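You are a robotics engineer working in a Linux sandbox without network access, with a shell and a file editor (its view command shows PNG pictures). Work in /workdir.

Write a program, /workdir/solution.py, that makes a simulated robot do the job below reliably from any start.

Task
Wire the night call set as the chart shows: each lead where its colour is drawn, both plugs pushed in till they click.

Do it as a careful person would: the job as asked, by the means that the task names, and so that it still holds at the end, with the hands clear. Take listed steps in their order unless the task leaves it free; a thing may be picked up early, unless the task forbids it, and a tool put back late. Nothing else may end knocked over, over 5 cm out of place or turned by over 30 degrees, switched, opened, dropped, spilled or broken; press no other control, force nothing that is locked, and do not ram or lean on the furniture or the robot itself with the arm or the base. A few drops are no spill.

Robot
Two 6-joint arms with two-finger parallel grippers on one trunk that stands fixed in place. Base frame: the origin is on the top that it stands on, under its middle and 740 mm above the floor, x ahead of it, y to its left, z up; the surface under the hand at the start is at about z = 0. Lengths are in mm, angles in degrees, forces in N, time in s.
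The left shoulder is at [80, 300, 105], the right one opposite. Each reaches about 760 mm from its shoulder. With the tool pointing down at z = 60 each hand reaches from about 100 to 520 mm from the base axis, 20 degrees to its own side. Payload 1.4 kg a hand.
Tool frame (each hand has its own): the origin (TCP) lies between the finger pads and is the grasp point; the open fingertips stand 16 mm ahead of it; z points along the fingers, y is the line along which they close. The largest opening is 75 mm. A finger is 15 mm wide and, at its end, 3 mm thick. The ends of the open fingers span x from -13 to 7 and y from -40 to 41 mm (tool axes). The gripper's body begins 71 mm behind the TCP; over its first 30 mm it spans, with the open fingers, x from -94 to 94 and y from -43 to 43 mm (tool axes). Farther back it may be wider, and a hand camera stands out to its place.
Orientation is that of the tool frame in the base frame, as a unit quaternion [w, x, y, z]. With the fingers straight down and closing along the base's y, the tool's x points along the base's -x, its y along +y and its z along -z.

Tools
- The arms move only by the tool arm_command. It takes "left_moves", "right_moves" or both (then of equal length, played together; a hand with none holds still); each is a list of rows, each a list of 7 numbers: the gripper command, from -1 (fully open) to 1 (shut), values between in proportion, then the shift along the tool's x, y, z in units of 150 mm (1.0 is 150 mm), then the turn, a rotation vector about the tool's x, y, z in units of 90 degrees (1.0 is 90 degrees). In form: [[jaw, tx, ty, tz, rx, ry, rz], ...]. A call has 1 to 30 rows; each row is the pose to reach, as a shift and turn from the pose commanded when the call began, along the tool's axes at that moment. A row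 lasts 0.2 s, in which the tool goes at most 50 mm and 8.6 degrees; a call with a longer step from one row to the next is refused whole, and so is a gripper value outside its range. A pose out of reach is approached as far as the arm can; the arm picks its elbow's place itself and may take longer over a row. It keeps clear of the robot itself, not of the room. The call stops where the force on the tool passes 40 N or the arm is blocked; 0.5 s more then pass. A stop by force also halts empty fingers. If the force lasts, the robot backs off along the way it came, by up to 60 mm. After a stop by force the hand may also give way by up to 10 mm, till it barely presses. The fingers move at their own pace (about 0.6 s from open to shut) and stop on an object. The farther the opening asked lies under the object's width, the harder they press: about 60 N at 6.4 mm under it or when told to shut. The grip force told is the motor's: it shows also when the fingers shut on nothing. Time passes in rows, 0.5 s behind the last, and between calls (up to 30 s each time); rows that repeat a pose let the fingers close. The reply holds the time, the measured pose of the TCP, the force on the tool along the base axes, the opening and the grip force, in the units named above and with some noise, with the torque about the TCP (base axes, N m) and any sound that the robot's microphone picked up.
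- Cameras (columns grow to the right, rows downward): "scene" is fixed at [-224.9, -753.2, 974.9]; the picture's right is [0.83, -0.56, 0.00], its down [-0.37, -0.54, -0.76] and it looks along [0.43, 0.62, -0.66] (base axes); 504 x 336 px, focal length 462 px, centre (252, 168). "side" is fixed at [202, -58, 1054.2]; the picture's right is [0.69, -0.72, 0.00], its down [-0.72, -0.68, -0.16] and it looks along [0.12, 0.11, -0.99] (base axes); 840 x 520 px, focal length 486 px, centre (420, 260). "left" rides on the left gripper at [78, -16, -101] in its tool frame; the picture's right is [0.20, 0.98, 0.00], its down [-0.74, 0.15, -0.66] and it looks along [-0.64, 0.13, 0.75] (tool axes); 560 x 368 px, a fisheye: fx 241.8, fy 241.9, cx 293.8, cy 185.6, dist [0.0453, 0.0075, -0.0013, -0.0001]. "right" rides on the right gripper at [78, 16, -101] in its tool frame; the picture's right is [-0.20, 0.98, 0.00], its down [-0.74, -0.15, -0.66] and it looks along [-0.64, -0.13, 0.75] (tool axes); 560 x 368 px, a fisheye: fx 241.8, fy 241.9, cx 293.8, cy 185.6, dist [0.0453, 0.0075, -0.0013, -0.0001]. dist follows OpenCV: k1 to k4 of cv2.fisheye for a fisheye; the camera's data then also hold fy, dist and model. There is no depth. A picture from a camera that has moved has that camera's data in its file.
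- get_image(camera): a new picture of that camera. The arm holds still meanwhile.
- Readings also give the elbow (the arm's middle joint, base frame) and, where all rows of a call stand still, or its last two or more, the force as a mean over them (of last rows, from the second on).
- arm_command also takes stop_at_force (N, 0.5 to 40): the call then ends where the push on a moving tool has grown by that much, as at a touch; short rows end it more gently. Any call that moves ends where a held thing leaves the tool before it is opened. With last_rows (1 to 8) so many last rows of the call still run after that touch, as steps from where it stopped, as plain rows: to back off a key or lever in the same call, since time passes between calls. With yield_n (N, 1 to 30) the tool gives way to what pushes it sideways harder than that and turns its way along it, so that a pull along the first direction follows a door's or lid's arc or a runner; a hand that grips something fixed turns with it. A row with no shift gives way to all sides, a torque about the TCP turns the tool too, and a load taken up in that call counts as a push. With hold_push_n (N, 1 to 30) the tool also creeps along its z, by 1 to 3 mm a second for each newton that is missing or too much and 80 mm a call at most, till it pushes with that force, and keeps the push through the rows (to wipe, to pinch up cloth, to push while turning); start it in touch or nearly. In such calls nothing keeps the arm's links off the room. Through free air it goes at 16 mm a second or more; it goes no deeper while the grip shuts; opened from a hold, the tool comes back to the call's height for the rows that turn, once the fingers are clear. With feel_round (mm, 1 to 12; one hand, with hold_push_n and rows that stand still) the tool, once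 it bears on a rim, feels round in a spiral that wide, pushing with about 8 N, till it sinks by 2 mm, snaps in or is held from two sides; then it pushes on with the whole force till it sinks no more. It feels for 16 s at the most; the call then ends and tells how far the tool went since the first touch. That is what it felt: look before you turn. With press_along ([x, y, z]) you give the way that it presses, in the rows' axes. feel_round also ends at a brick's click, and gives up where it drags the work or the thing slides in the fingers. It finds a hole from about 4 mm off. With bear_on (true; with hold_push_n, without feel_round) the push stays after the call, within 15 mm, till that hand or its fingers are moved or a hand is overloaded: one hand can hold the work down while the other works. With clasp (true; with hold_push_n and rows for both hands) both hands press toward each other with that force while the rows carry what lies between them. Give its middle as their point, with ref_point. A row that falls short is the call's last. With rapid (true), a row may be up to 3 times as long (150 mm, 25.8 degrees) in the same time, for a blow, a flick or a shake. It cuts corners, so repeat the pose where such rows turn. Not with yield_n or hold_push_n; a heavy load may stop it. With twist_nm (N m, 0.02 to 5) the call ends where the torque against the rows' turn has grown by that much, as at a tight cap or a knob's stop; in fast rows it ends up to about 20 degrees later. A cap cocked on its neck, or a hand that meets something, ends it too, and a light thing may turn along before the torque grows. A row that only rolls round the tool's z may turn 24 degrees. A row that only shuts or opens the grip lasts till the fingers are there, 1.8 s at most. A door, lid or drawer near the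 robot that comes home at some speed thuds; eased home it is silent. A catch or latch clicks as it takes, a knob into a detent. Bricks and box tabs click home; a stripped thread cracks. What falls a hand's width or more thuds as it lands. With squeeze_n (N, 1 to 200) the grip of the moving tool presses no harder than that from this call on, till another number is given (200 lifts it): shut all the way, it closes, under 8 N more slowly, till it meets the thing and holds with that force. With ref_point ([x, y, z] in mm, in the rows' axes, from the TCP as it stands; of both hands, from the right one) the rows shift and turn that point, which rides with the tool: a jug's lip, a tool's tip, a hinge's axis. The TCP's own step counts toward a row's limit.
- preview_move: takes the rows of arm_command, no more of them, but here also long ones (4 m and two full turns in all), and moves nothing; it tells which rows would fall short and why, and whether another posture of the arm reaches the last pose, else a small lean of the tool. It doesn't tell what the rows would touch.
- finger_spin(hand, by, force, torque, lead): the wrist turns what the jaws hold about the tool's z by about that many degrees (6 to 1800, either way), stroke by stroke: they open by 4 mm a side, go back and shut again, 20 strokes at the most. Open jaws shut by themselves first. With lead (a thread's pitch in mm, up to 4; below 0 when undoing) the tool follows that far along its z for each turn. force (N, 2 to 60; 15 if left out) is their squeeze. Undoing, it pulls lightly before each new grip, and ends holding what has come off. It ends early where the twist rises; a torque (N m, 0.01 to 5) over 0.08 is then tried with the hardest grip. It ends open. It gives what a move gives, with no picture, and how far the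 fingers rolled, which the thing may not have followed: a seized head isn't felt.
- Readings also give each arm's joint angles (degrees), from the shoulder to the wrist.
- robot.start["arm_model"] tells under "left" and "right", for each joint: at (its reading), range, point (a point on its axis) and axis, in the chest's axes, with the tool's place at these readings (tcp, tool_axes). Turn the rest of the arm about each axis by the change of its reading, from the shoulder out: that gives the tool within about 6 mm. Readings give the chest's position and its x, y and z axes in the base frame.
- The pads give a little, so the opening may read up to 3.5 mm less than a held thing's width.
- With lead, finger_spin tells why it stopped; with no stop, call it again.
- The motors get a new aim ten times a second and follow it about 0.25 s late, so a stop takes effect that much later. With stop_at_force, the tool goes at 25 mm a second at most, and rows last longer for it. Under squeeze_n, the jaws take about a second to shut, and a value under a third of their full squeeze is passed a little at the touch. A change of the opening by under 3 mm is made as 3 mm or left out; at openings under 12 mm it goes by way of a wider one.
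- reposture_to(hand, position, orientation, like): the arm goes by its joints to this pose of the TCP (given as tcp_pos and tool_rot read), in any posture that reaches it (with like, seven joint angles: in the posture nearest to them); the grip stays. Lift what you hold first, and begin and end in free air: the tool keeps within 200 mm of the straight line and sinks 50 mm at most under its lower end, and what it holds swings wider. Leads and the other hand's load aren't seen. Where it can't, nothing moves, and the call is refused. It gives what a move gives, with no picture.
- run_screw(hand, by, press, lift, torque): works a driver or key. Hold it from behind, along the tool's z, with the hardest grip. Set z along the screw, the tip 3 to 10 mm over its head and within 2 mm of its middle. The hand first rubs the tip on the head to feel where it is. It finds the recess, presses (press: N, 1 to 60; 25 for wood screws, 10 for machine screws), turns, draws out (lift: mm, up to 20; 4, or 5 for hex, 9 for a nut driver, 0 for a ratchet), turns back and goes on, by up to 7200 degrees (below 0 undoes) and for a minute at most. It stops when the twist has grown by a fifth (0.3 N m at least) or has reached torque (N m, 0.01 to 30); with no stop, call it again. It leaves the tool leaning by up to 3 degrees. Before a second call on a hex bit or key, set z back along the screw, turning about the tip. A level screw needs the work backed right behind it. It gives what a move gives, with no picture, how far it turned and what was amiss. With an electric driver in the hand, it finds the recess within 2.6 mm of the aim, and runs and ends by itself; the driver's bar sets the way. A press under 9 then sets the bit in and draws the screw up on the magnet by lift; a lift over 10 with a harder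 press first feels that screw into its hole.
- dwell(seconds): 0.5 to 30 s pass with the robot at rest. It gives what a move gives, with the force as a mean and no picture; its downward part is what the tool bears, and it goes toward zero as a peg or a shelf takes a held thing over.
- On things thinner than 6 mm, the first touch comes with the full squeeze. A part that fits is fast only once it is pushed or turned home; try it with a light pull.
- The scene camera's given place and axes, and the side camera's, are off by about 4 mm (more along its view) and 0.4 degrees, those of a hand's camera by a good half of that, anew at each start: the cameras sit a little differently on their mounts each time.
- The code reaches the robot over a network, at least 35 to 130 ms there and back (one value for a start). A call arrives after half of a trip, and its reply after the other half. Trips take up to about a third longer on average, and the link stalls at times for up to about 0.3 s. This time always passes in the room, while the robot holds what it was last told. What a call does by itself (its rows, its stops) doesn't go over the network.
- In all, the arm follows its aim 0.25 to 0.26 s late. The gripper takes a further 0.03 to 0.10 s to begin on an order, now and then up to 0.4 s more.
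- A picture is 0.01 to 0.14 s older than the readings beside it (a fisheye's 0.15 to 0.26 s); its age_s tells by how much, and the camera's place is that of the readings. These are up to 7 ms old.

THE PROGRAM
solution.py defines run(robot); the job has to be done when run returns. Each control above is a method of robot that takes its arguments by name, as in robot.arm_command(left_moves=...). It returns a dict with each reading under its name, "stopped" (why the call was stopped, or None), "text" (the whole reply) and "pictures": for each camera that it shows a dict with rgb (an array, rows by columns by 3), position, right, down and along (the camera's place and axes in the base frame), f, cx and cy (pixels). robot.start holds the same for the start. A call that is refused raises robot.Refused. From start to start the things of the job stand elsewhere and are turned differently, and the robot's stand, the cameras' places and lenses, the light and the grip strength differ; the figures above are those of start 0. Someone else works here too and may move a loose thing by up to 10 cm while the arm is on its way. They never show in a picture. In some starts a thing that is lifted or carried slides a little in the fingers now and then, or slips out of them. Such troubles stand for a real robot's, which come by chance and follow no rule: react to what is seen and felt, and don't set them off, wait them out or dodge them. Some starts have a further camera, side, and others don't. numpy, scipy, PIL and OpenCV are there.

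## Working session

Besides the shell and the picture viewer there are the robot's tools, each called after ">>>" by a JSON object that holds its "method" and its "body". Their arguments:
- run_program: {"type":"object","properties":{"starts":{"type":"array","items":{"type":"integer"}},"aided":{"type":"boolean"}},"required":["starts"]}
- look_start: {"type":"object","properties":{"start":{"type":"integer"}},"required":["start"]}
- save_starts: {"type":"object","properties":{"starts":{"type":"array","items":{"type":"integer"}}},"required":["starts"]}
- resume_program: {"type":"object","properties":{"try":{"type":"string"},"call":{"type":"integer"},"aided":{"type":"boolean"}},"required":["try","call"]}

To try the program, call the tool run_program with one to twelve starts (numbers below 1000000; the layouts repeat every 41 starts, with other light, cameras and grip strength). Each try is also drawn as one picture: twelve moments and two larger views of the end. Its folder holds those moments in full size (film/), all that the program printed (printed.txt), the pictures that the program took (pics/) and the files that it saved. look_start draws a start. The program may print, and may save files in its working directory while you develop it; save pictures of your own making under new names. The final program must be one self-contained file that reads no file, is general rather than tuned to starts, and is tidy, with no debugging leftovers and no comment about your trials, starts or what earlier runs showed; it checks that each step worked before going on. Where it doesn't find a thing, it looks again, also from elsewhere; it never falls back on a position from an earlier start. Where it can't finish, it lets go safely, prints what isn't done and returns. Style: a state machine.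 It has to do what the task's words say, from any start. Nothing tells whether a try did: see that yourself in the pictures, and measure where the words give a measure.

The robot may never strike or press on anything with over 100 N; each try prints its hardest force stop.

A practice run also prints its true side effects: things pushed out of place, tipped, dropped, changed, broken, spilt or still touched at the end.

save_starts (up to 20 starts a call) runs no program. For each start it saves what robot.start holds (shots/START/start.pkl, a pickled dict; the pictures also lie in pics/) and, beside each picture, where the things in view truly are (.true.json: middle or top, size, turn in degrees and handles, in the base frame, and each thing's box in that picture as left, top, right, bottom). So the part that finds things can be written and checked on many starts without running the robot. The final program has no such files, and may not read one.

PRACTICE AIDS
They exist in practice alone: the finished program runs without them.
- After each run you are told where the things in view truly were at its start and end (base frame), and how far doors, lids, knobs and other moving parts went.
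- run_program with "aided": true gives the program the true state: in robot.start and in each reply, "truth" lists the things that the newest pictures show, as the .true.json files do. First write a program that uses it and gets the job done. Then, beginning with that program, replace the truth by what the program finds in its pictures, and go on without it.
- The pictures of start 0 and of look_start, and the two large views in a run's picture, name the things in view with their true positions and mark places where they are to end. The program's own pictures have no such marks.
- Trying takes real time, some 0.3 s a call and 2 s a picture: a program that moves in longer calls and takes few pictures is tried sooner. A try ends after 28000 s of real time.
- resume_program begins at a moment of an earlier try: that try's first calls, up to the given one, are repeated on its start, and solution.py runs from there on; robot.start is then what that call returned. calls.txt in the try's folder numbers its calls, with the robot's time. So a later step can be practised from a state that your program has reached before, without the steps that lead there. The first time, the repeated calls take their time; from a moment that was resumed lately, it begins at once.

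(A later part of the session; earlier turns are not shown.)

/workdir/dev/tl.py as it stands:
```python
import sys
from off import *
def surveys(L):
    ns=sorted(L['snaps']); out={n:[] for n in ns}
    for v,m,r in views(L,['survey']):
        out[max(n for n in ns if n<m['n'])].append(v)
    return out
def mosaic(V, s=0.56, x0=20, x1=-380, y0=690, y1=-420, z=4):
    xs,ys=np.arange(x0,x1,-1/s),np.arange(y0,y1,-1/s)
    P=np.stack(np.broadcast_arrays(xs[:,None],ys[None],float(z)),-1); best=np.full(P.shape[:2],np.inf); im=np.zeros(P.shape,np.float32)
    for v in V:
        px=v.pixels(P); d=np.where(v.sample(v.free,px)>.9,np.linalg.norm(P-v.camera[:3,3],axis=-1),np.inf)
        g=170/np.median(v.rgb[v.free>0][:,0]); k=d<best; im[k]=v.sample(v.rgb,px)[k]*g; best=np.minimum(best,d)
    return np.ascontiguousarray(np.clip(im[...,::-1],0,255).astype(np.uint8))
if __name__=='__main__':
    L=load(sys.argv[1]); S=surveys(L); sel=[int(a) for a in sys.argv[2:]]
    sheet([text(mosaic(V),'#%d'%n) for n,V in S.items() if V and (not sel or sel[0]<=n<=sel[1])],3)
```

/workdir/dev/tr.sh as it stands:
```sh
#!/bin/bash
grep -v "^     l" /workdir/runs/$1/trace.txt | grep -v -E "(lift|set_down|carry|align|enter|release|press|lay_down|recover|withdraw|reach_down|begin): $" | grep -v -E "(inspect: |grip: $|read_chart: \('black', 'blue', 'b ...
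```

```bash
cd /workdir/dev; ./tr.sh 023_start8 s | cut -c1-200; python3 tl.py 023_start8
```

```text
#2 survey: bla(-69,-68,0) bla(-67,1,-1) blu(-176,-136,-5) blu(-170,-67,-5) gre(-63,319,-16) gre(-44,384,-16) red(-93,107,8) red(-103,174,8) yel(-77,-125,15) yel(-59,-191,
#19 choose: left red(-103,174,8) -> (-120,-266,0) other (-120,-334,0)
#43 survey: bla(-68,1,-1) bla(-69,-68,-1) blu(-170,-68,-5) blu(-177,-135,-5) gre(-63,319,-16) gre(-44,384,-15) red(-145,-297,-6) red(-120,-264,-7) yel(-77,-125,15) yel(-6
#58 choose: left blue(-170,-68,-6) -> SOCKET 1 other (-110,103,0)
#100 survey: bla(-57,189,148) bla(-50,74,-68) blu(-136,89,-38) gre(-63,319,-16) gre(-44,384,-15) red(-145,-296,-6) red(-119,-264,-7) yel(-77,-125,15) yel(-59,-191,15)
#115 choose: left blue(-136,89,-38) -> SOCKET 2 other 
#146 survey: bla(-57,189,150) bla(-50,74,-68) gre(-62,319,-16) gre(-44,384,-16) red(-145,-296,-6) red(-120,-264,-7) yel(-77,-125,15) yel(-59,-191,15)
#161 choose: left green(-62,319,-16) -> (-112,431,12) other (-127,498,12)
#185 survey: bla(-58,189,149) bla(-50,74,-68) gre(-141,464,22) gre(-116,427,24) red(-145,-296,-6) red(-120,-264,-8) yel(-77,-125,15) yel(-59,-191,16)
#200 choose: left black(-50,74,-69) behind 66 -> (-90,-34,0) other (-90,34,0)
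#200 approach: [-74.8 138.5] yaw -67.7 fit 0.87 under {'blue': (-12, 144)}
#206 grip: w 2.4
#223 survey: bla(-145,55,-62) bla(-91,-60,-54) gre(-141,464,22) gre(-116,427,24) red(-145,-296,-6) red(-120,-264,-7) yel(-77,-125,15) yel(-59,-190,15)
#238 choose: left black(-91,-60,-54) -> SOCKET 3 other (-110,315,0)
#274 survey: bla(-143,220,-6) gre(-141,465,22) gre(-115,428,24) red(-145,-296,-6) red(-120,-264,-7) yel(-77,-125,15) yel(-59,-192,15)
#289 choose: left black(-143,220,-7) behind 58 -> (-85,315,0) other 
#291 choose: left black(-141,221,-31) way 3 -> SOCKET 0 other 
#291 approach: [-141.8 221.8] yaw -31.2 fit 0.90 way 3 under {}
!! approach: left hand out of reach, approached as far as the arm can: row 7 (row 7: the arm would meet the robot's body; short by 6.0 mm and 7.0 degrees)
#296 survey: bla(-143,220,-6) gre(-141,464,22) gre(-115,427,24) red(-146,-297,-6) red(-120,-264,-7) yel(-77,-125,15) yel(-59,-191,15)
#311 choose: left black(-143,220,-7) behind 58 -> (-85,315,0) other 
#313 choose: left black(-141,221,-31) way 2 -> SOCKET 0 other 
#313 approach: [-141.4 221.7] yaw -30.8 fit 0.91 way 2 under {}
!! approach: left hand out of reach, approached as far as the arm can: row 7 (row 7: the arm would meet the robot's body; short by 6.0 mm and 7.0 degrees)
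#318 survey: bla(-143,220,-7) gre(-141,464,22) gre(-116,427,24) red(-145,-296,-6) red(-120,-264,-7) yel(-77,-125,15) yel(-59,-190,15)
#333 choose: left black(-143,220,-7) behind 58 -> (-85,315,0) other 
#335 choose: left black(-141,221,-30) way 2 -> SOCKET 0 other 
#335 approach: [-141.6 221.6] yaw -29.6 fit 0.89 way 2 under {}
!! approach: left hand out of reach, approached as far as the arm can: row 7 (row 7: the arm would meet the robot's body; short by 5.0 mm and 5.0 degrees)
#340 survey: bla(-142,220,-7) gre(-141,465,22) gre(-115,427,23) red(-145,-296,-6) red(-120,-264,-7) yel(-77,-125,15) yel(-59,-190,15)
#355 choose: left black(-142,220,-8) behind 66 -> (-85,315,0) other 
#357 choose: left black(-141,221,-30) behind 74 -> (-85,330,0) other 
!! approach: the black lead isn't where it was
#361 survey: bla(-143,220,-6) gre(-141,464,22) gre(-116,428,24) red(-145,-297,-6) red(-120,-264,-7) yel(-77,-125,15) yel(-59,-190,15)
#376 choose: left black(-143,220,-7) behind 66 -> (-85,315,0) other 
#378 choose: left black(-141,222,-28) behind 74 -> (-85,330,0) other 
!! approach: the black lead isn't where it was
#382 survey: bla(-142,220,-7) gre(-141,464,22) gre(-116,427,25) red(-145,-296,-6) red(-120,-264,-7) yel(-77,-125,15) yel(-59,-190,15)
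#397 choose: left black(-142,220,-7) behind 66 -> (-85,315,0) other 
#399 choose: left black(-141,221,-30) behind 74 -> (-85,330,0) other 
!! approach: the black lead isn't where it was
#403 survey: bla(-143,220,-7) gre(-141,464,22) gre(-116,427,24) red(-145,-296,-6) red(-120,-264,-8) yel(-77,-125,15) yel(-59,-191,15)
#418 choose: left black(-143,220,-7) behind 58 -> (-85,315,0) other 
#420 choose: left black(-141,221,-30) behind 74 -> (-85,330,0) other 
!! approach: the black lead isn't where it was
#424 survey: bla(-142,220,-6) gre(-141,464,22) gre(-116,427,24) red(-145,-296,-6) red(-120,-264,-7) yel(-77,-125,15) yel(-59,-192,15)
#439 choose: left black(-142,220,-7) behind 58 -> (-85,315,0) other 
!! approach: the black lead isn't where it was
#443 survey: bla(-142,220,-6) gre(-141,464,22) gre(-116,427,24) red(-145,-297,-6) red(-120,-264,-7) yel(-77,-125,15) yel(-59,-192,15)
#458 choose: left black(-142,220,-7) behind 66 -> (-85,315,0) other 
#460 choose: left black(-141,221,-30) behind 74 -> (-85,330,0) other 
#466 grip: w 0.0
#477 survey: bla(-131,203,-10) gre(-141,464,22) gre(-115,427,23) red(-145,-296,-6) red(-120,-264,-7) yel(-77,-125,15) yel(-59,-191,15)
#492 choose: left black(-131,203,-11) behind 146 turned 1 -> (-110,285,-35) other 
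#498 grip: w 1.2
!! lay_down: the way is out of reach
!! lay_down: the way is out of reach
!! lay_down: the way is out of reach
#511 survey: bla(-137,33,0) gre(-141,464,22) gre(-116,427,24) red(-145,-296,-6) red(-120,-264,-7) yel(-77,-125,15) yel(-59,-190,15)
#526 choose: left black(-137,33,-1) -> SOCKET 0 other 
#557 survey: gre(-141,465,22) gre(-115,428,23) red(-145,-296,-6) red(-120,-264,-7) yel(-76,-125,15) yel(-59,-192,15)
#572 choose: right yellow(-76,-125,16) -> (-116,-371,-6) other (-123,-438,-6)
#596 survey: gre(-141,464,22) gre(-115,428,24) red(-145,-296,-6) red(-120,-264,-7) yel(-118,-373,-23) yel(-189,-444,-32)
#611 choose: 
Not wired: green, red, yellow
#611 finish: 
FILLED [0, 1, 2, 3] troubles 11 rounds 27
```

View /tmp/a.png

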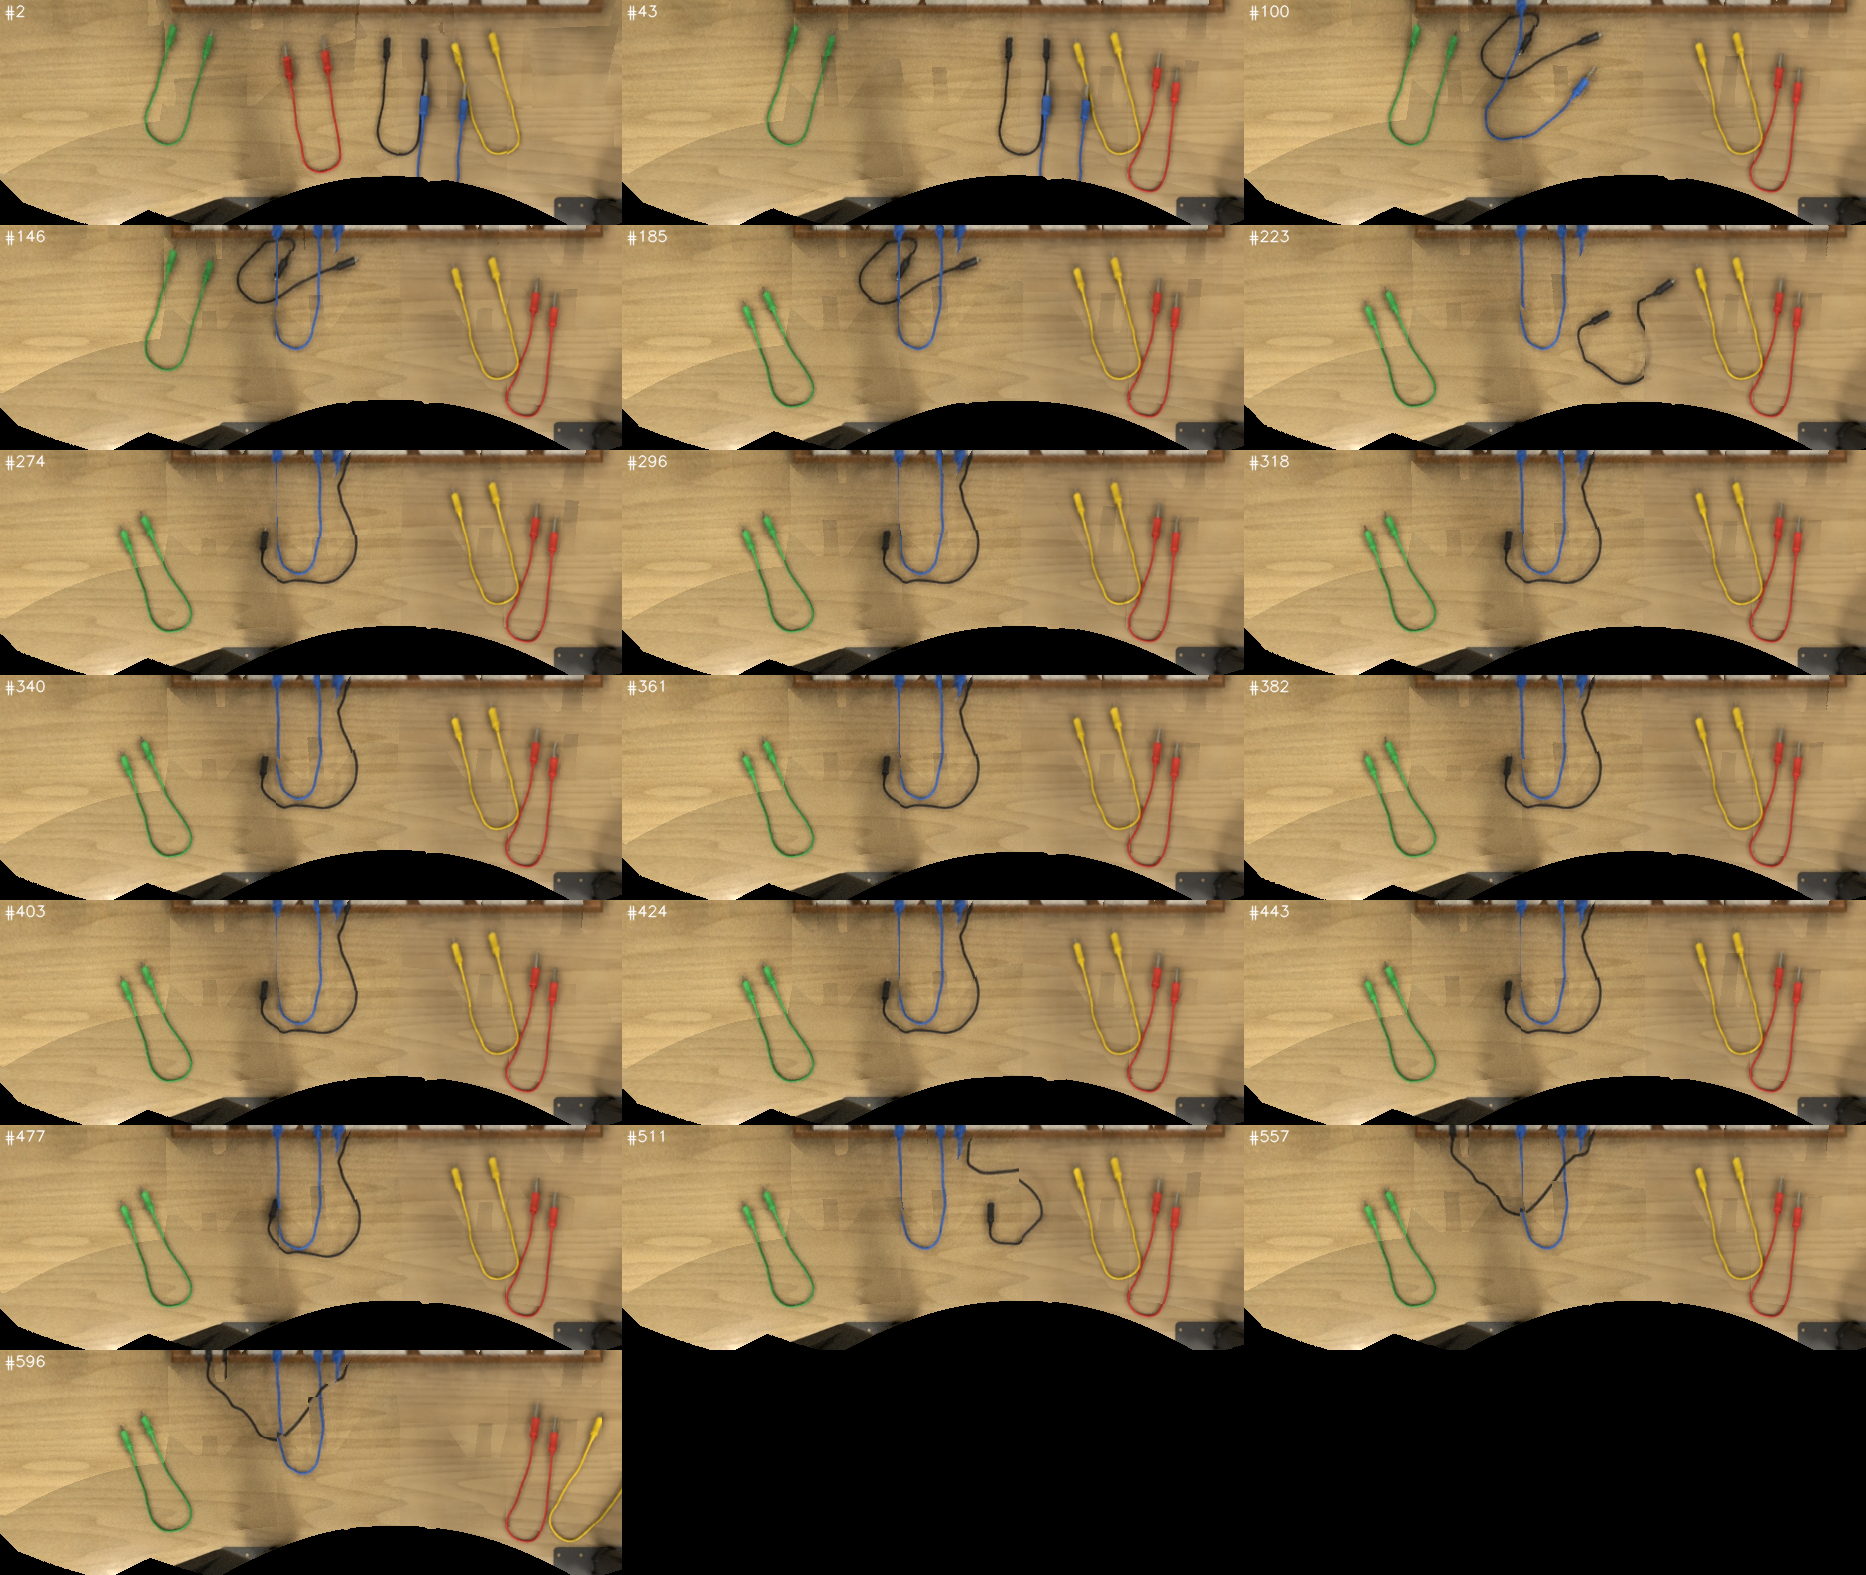

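```bash
cd /workdir/dev; wc -l m*.py; cat m5*.py
```

```text
   97 m0.py
   50 m1.py
  290 m2.py
  350 m3.py
  224 m4.py
  328 m5.py
  409 m6.py
   14 masks.py
   17 mktemplate.py
   34 model1.py
   22 model2.py
 1835 total
# ---------------------------------------------------------------------------------------------------- planning

CARRY_HEIGHT = 130
# How high the fingers are when a lead that hangs from them touches the table, and when it is carried over the others.
HANGING_HEIGHT, FLIGHT_HEIGHT = 440, 515
LEGS_APART = 68
CORNER = np.array([6.0, 0, 16])
CAMERA_CASE = grid((62, 96), (-34, 0, 34), (-118, -84))
# Sections of a finger (tool axes): z, the x of its front and back edges, and its thickness.
FINGER_SECTIONS = np.array([[16, -6, 6, 3], [-10, -25, 7, 8], [-35, -43, 7, 24], [-52, -65, 7, 25], [-62, -94, 7, 25]])


def fingers_at(point, yaw, tilt=TILT):
    """The hand's pose that has the lowest corner of its fingers at a point."""
    tool = hand_pose(point, yaw, tilt)
    return shifted(tool, -tool[:3, :3] @ CORNER)


def grip_of(frame, height=0.0, turned=False):
    """The hand's pose for gripping a plug or cord on the table from behind or, turned, from its front."""
    return fingers_at([*apply(frame, [6 if turned else -6, 0, 0])[:2], height], yaw_of(frame) + 180 * turned)


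def usual_hold(kind):
    """A plug's pose in the hand that has gripped it as planned."""
    plug = plug_pose([0, 0, kind.radius], 0)
    return inverse(grip_of(plug)) @ plug


def plug_facing(socket, kind, roll, offset, turn=(0, 0, 0)):
    """The pose of a plug, rolled about its pin, that has its tip at an offset from a socket's mouth, turned about that mouth."""
    mouth = from_twist([0, SOCKET_Y[socket], SOCKET_Z, *turn]) @ from_twist([0, 0, 0, roll, 0, 0])
    return mouth @ plug_pose(np.add([-kind.tip, 0, 0], offset), 0)


def raised(tool, height):
    return shifted(tool, [0, 0, max(0, height - tool[2, 3])])


def lifted_off(tool):
    """The pose in which the open fingers have left what they gripped."""
    return tool @ pose(np.eye(3), [-13, 0, -34])


def bearing(tool):
    """The yaw along which a hand's camera looks."""
    return np.degrees(np.arctan2(-tool[0, 1], tool[1, 1]))


def hand_fits(tool, opening, filled):
    """Whether the hand can come down to this pose past the units and the plugs in the filled sockets."""
    sections = np.linspace(FINGER_SECTIONS[:-1], FINGER_SECTIONS[1:], 5).reshape(-1, 4)
    finger = np.concatenate([grid(np.linspace(front, back, 4), [opening / 2, opening / 2 + thickness], [z])
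                             for z, front, back, thickness in sections])
    x, y, z = apply(tool, np.r_[finger, finger * [1, -1, 1], BODY, CAMERA_CASE]).T
    top = np.select([x > 14, x > -1.5, x > -14], [100, 86, 17], -10) * (np.abs(y) < 375)
    for socket in filled:
        top = np.maximum(top, np.select([x > -33, x > -50], [52, 45]) * (np.abs(y - SOCKET_Y[socket]) < 10))
    return not np.any((top > 0) & (z < top))


class Errand:
    """One plug's way.

    A hand grips the plug, or its cord some length behind it, and takes it to a socket or lays it down on a spot.
    If the lead's other end is free, the whole lead is lifted off the table, and that end is set down first.
    """

    def __init__(self, plug, hand, behind=0, turned=False):
        self.plug, self.kind, self.hand, self.behind, self.turned = plug, plug.kind, hand, behind, turned
        self.radius = 2.0 if behind else plug.kind.radius
        self.opening = 2 * self.radius + (16 if behind else 12)
        self.socket = self.roll = self.spot = self.other_spot = self.origin = None
        self.setbacks = 0

    def frame(self, back=0):
        """The pose of the part to grip, or of the cord some length back from it."""
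        return self.plug.course.frame(self.behind + back) if self.behind + back else self.plug.frame

    def tool(self, height, frame=None):
        return grip_of(self.frame() if frame is None else frame, height, self.turned)

    def gripped_part(self, spot):
        """The pose of the gripped part when the plug lies on a spot."""
        return spot @ plug_pose([-self.behind, 0, 0], 0)

    def in_the_way(self):
        """How many square mm of cord the fingers would land on or catch."""
        course, beside = self.plug.course, np.abs(Course.BESIDE)
        back = (Course.BEHIND[:, None] - self.behind) * (-1 if self.turned else 1)
        fingers = ((back >= -7) & (back <= 13)) * np.interp(beside - self.opening / 2, [1, 5], [1, 0])
        stray = course.own * (beside > np.where(Course.BEHIND[:, None] < 20, self.kind.radius + 5, 8))
        return 2 * float((fingers * (np.maximum(course.low, 0.3 * course.high) + 0.5 * stray)).sum())


def above(frame, height, ahead=0, beside=0):
    """A point at some height over the table, ahead of and beside something that lies there."""
    return np.r_[apply(frame, [ahead, beside, 0])[:2], height]


def count_near(marks, places, within):
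    """How many of the marks lie near each of the places."""
    return sum(np.linalg.norm((places - mark)[..., :2], axis=-1) < within for mark in marks)


def cheapest(costs, choices, further_cost):
    """The least cost and its choice.  The further cost, which is slow to tell, is asked only of choices that can still win."""
    least, best = np.inf, None
    for index in np.argsort(costs):
        if costs[index] >= least:
            break
        cost = costs[index] + further_cost(choices[index])
        if cost < least:
            least, best = cost, choices[index]
    return least, best


class Planner:
    """Chooses what to do next with the plugs that lie on the table.

    The leads are wired one at a time from left to right, an inner one before the one around it.  Leads that lie on the
    next one, or where it is to hang, are laid aside first, so that none gets caught in another.  The places where a
    grip has failed or a plug was laid before are shunned.
    """
    AROUND = grid(np.arange(-200, 61, 3), np.arange(-60, 61, 3), [0])
    NEED_OF_ROOM = np.maximum(np.exp(-(AROUND ** 2).sum(axis=1) / 35 ** 2), 0.1 * (AROUND[:, 0] < 0) * (np.abs(AROUND[:, 1]) < 30))

    def __init__(self, job):
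        self.rig, self.wiring, self.filled, self.scene, self.plugs = job.rig, job.wiring, job.filled, job.scene, job.plugs
        self.failed, self.laid = job.failed, job.laid
        self.order = sorted(KINDS, key=lambda colour: self.sockets(colour)[-1])
        self.first_plugs = functools.lru_cache(None)(self.first_plugs)
        self.takers = functools.lru_cache(None)(self.takers)

    # ------------------------------------------------------------ the leads

    def sockets(self, colour, filled=None):
        return [socket for socket, wanted in enumerate(self.wiring) if wanted == colour and filled in (None, socket in self.filled)]

    def free(self, colour):
        return not self.sockets(colour, True)

    def mate(self, plug):
        """The lead's other plug, or the plug itself if no other is seen."""
        return next((other for other in self.plugs if other.colour == plug.colour and other is not plug), plug)

    def side(self, plug):
        """1 for the plug on the left leg of its lead's bend, -1 for the one on the right."""
        beyond = self.mate(plug).course.frame(110 if self.mate(plug) is not plug else 200)
        return 1 if (inverse(plug.course.frame(110)) @ beyond)[1, 3] < 0 else -1

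    def hidden_by(self, colour, other):
        """At how many places one lead is hidden where another's cord runs."""
        cord = [point for plug in self.plugs if plug.colour == other for point in plug.course.points[Course.KNOTS >= -24]]
        return sum(count_near(cord, plug.course.frame(behind)[:3, 3], 10) > 0
                   for plug in self.plugs if plug.colour == colour for behind in plug.course.under[other])

    def lying_on(self, colour):
        """The free leads that lie on this one."""
        return {other for other in others(colour) if self.free(other) and self.hidden_by(colour, other) > self.hidden_by(other, colour)}

    def intrusion(self, colour, points):
        """How far a row of points reaches into the room that a lead needs before its sockets."""
        ys = SOCKET_Y[self.sockets(colour)]
        return np.minimum(points[..., 0] + 235, np.ptp(ys) / 2 + 30 - np.abs(points[..., 1] - ys.mean())).max(axis=-1)

    # ------------------------------------------------------------ what the hands can do

    def can_grip(self, hand, tool, spare=8):
        return all(self.rig.reach(hand, raised(tool, z), spare) is not None for z in (0, 95)) and hand_fits(tool, 28, self.filled)

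    def can_surely_grip(self, hand, spot):
        """Whether a hand can grip a plug that has been put on a spot and has come to lie a little off it."""
        return all(self.can_grip(hand, grip_of(spot @ plug_pose([-30, 0, 0], turn))) for turn in (-20, 20))

    def can_set_down(self, hand, spot):
        return np.linalg.norm((above(spot, 0, 35) - self.rig.shoulder(hand))[:2]) < 600

    def roll_at(self, hand, socket, held=None):
        """How the hand is rolled at a socket, or None if it can't serve it.

        Leaning toward its own side, a hand reaches farther across and shares the push among its wrist's joints.
        """
        kind = KINDS[self.wiring[socket]]
        for roll in np.array([38, 30, 20, 10]) * (-1 if hand == "left" else 1):
            home = plug_facing(socket, kind, roll, [kind.pin, 0, 0]) @ inverse(usual_hold(kind) if held is None else held)
            if (hand_fits(home, 2 * kind.radius + 12, self.filled) and self.rig.reach(hand, home, 26) is not None
                    and self.rig.reach(hand, raised(home, CARRY_HEIGHT), 12) is not None):
                return roll
        return None

    def takers(self, socket):
        """The hands that can serve a socket, each with its roll."""
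        rolls = {hand: self.roll_at(hand, socket) for hand in HANDS}
        return {hand: roll for hand, roll in rolls.items() if roll}

    def grip_cost(self, errand):
        place, colour = errand.frame()[:3, 3], errand.plug.colour
        threaded = any(np.any(places > errand.behind) for other, places in errand.plug.course.under.items() if not self.free(other))
        return (errand.in_the_way() + 12 * count_near(self.failed[colour], place, 12) + 8 * count_near(self.failed[colour], place, 40)
                + 3 * (not self.can_grip(errand.hand, errand.tool(0), 22)) + 15 * threaded)

    # ------------------------------------------------------------ where to put things

    def clutter(self, colour, spots):
        """What speaks against putting a plug of this colour on each of the spots."""
        cords = self.scene.cords(np.array([apply(spot, self.AROUND) for spot in spots]), others(colour))
        return cords @ self.NEED_OF_ROOM + 6 * count_near(self.laid[colour], np.array(spots)[:, :3, 3], 45)

    def spot_before(self, socket, possible, yaws=(0,)):
        """The cost and pose of the best spot from which to take a plug to a socket when its other end is in."""
        y, colour = SOCKET_Y[socket], self.wiring[socket]
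        other_y = SOCKET_Y[self.sockets(colour)].sum() - y
        places = grid([-85, -110, -145, -185, -225], y + np.arange(-240, 241, 15), [0])
        costs = (self.clutter(colour, [plug_pose(place, 0) for place in places]) + np.linalg.norm(places - [-110, y, 0], axis=1) / 20
                 + np.interp(np.linalg.norm(places - [-50, other_y, 0], axis=1), [280, 340], [0, 40])
                 + np.interp((places[:, 1] - other_y) * np.sign(y - other_y), [0, 80], [30, 0]))

        def further_cost(spot):
            if not possible(spot):
                return np.inf
            return 25 * (not any(self.can_surely_grip(hand, spot) for hand in self.takers(socket)))

        return cheapest([cost + abs(yaw) / 8 for cost in costs for yaw in yaws],
                        [plug_pose(place, yaw) for place in places for yaw in yaws], further_cost)

    def first_plugs(self, colour):
        """For each hand and side of a free lead that it can begin with: the cost, the socket and the spot for the other end."""
        found = {}
        for side, (socket, other) in zip((1, -1), itertools.permutations(self.sockets(colour))):
            for hand in self.takers(socket):
                cost, spot = self.spot_before(other, lambda spot: self.can_set_down(hand, spot))
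                if spot is not None and abs(spot[1, 3] - SOCKET_Y[other]) < 130:
                    found[hand, side] = cost, socket, spot
        return found

    def lay_aside(self, errand):
        """Give an errand the best place for its whole lead: clear of other leads and of the room for those that come first."""
        colour, side = errand.plug.colour, self.side(errand.plug)
        lanes = [plug_pose(place, np.interp(place[1], [-590, -350, 350, 590], [-25, 0, 0, 25]))
                 for place in grid([-90, -120], np.arange(-585, 586, 15), [0])]
        ends = [{end: lane @ plug_pose([0, end * LEGS_APART / 2, 0], 0) for end in (1, -1)} for lane in lanes]
        outlines = np.array([apply(lane, grid(np.arange(-200, 41, 20), [-LEGS_APART / 2, LEGS_APART / 2], [0])) for lane in lanes])
        costs = sum(self.clutter(colour, [spots[end] for spots in ends]) for end in (1, -1)) / 2
        costs += np.array([abs(lane[1, 3] - SOCKET_Y[self.sockets(colour)].mean()) / 100 for lane in lanes])
        for earlier in self.order[:self.order.index(colour)]:
            costs += np.interp(self.intrusion(earlier, outlines), [-50, 0, 60], [0, 25, 50])

        def held_spot(spots):
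            return spots[side] @ plug_pose([0, 0, 0], 180 * errand.turned)

        def further_cost(spots):
            if not (self.can_set_down(errand.hand, spots[-side])
                    and self.can_grip(errand.hand, errand.tool(0, errand.gripped_part(held_spot(spots))))):
                return np.inf
            return 25 * (not any(self.can_surely_grip(hand, spots[end]) for hand, end in self.first_plugs(colour)))

        cost, spots = cheapest(costs, ends, further_cost)
        if spots:
            errand.spot, errand.other_spot = held_spot(spots), spots[-side]
        return cost

    def lay_handy(self, errand, socket):
        """Give an errand the best spot from which its plug can be taken to a socket."""
        yaws = np.sign(errand.plug.yaw) * np.array([0, 35, 60, 80]) if errand.turned else [0]
        cost, errand.spot = self.spot_before(
            socket, lambda spot: self.can_grip(errand.hand, errand.tool(0, errand.gripped_part(spot))), yaws)
        return cost

    # ------------------------------------------------------------ the choice

    def grips(self, plug):
        """The ways to take hold of a plug or its cord, each with its cost."""
        errands = [Errand(plug, hand, behind, turned) for hand in HANDS for turned in (False, True)
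                   for behind in [0, *np.intersect1d(plug.course.lying, np.arange(34, 150, 8))]]
        return [(self.grip_cost(errand) + 8 * bool(errand.behind) + errand.behind / 12 + 12 * errand.turned, errand)
                for errand in errands if self.can_grip(errand.hand, errand.tool(0))]

    def complete(self, way):
        """Give an errand its socket or its spot, and tell what that costs."""
        errand, wire = way
        colour, hand = errand.plug.colour, errand.hand
        if not wire:
            return self.lay_aside(errand) if self.free(colour) else self.lay_handy(errand, self.sockets(colour, False)[0])
        if self.free(colour):
            cost, errand.socket, errand.other_spot = self.first_plugs(colour).get((hand, self.side(errand.plug)), (np.inf, None, None))
        else:
            cost, errand.socket = 0, self.sockets(colour, False)[0]
        if errand.socket is None or hand not in self.takers(errand.socket):
            return np.inf
        errand.roll = self.takers(errand.socket)[hand]
        return cost + abs(SOCKET_Y[errand.socket] - self.rig.shoulder(hand)[1]) / 200

    def choose(self):
        target = min((plug.colour for plug in self.plugs), key=lambda colour: (self.free(colour), self.order.index(colour)), default=None)
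        intruders = {plug.colour for plug in self.plugs if plug.colour != target and self.free(plug.colour) and self.free(target)
                     and self.intrusion(target, plug.course.points[Course.KNOTS >= -32]) > 0}
        to_clear = set(intruders)
        for _ in KINDS:
            to_clear = to_clear.union(*map(self.lying_on, to_clear or {target}))
        costs, ways = [], []
        for plug in self.plugs:
            burden = 40 * bool(self.lying_on(plug.colour))
            wiring = 80 * bool(intruders) if plug.colour == target else 200
            laying = 25 + wiring if plug.colour == target or plug.colour not in to_clear else 0
            for cost, errand in self.grips(plug):
                costs.append(cost + burden + laying + 5 * len(self.laid[plug.colour]))
                ways.append((errand, False))
                if not errand.behind and not errand.turned:
                    costs.append(cost + burden + wiring)
                    ways.append((copy.copy(errand), True))
        _, way = cheapest(costs, ways, self.complete)
        return way and way[0]

    def reseating(self):
        """The errand for a plug that sticks in its socket without having clicked, if there is one."""
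        for socket, colour in enumerate(self.wiring):
            lying = sum(plug.colour == colour for plug in self.plugs)
            if socket not in self.filled and lying < len(self.sockets(colour, False)) and self.scene.in_socket(socket, colour):
                for hand in sorted(self.takers(socket), key=lambda hand: abs(SOCKET_Y[socket] - self.rig.shoulder(hand)[1])):
                    roll = self.takers(socket)[hand]
                    frame = plug_facing(socket, KINDS[colour], roll, [0.7 * KINDS[colour].pin, 0, 0])
                    errand = Errand(Sighting(colour, frame), hand)
                    errand.socket, errand.roll = socket, roll
                    return errand
        return None
```

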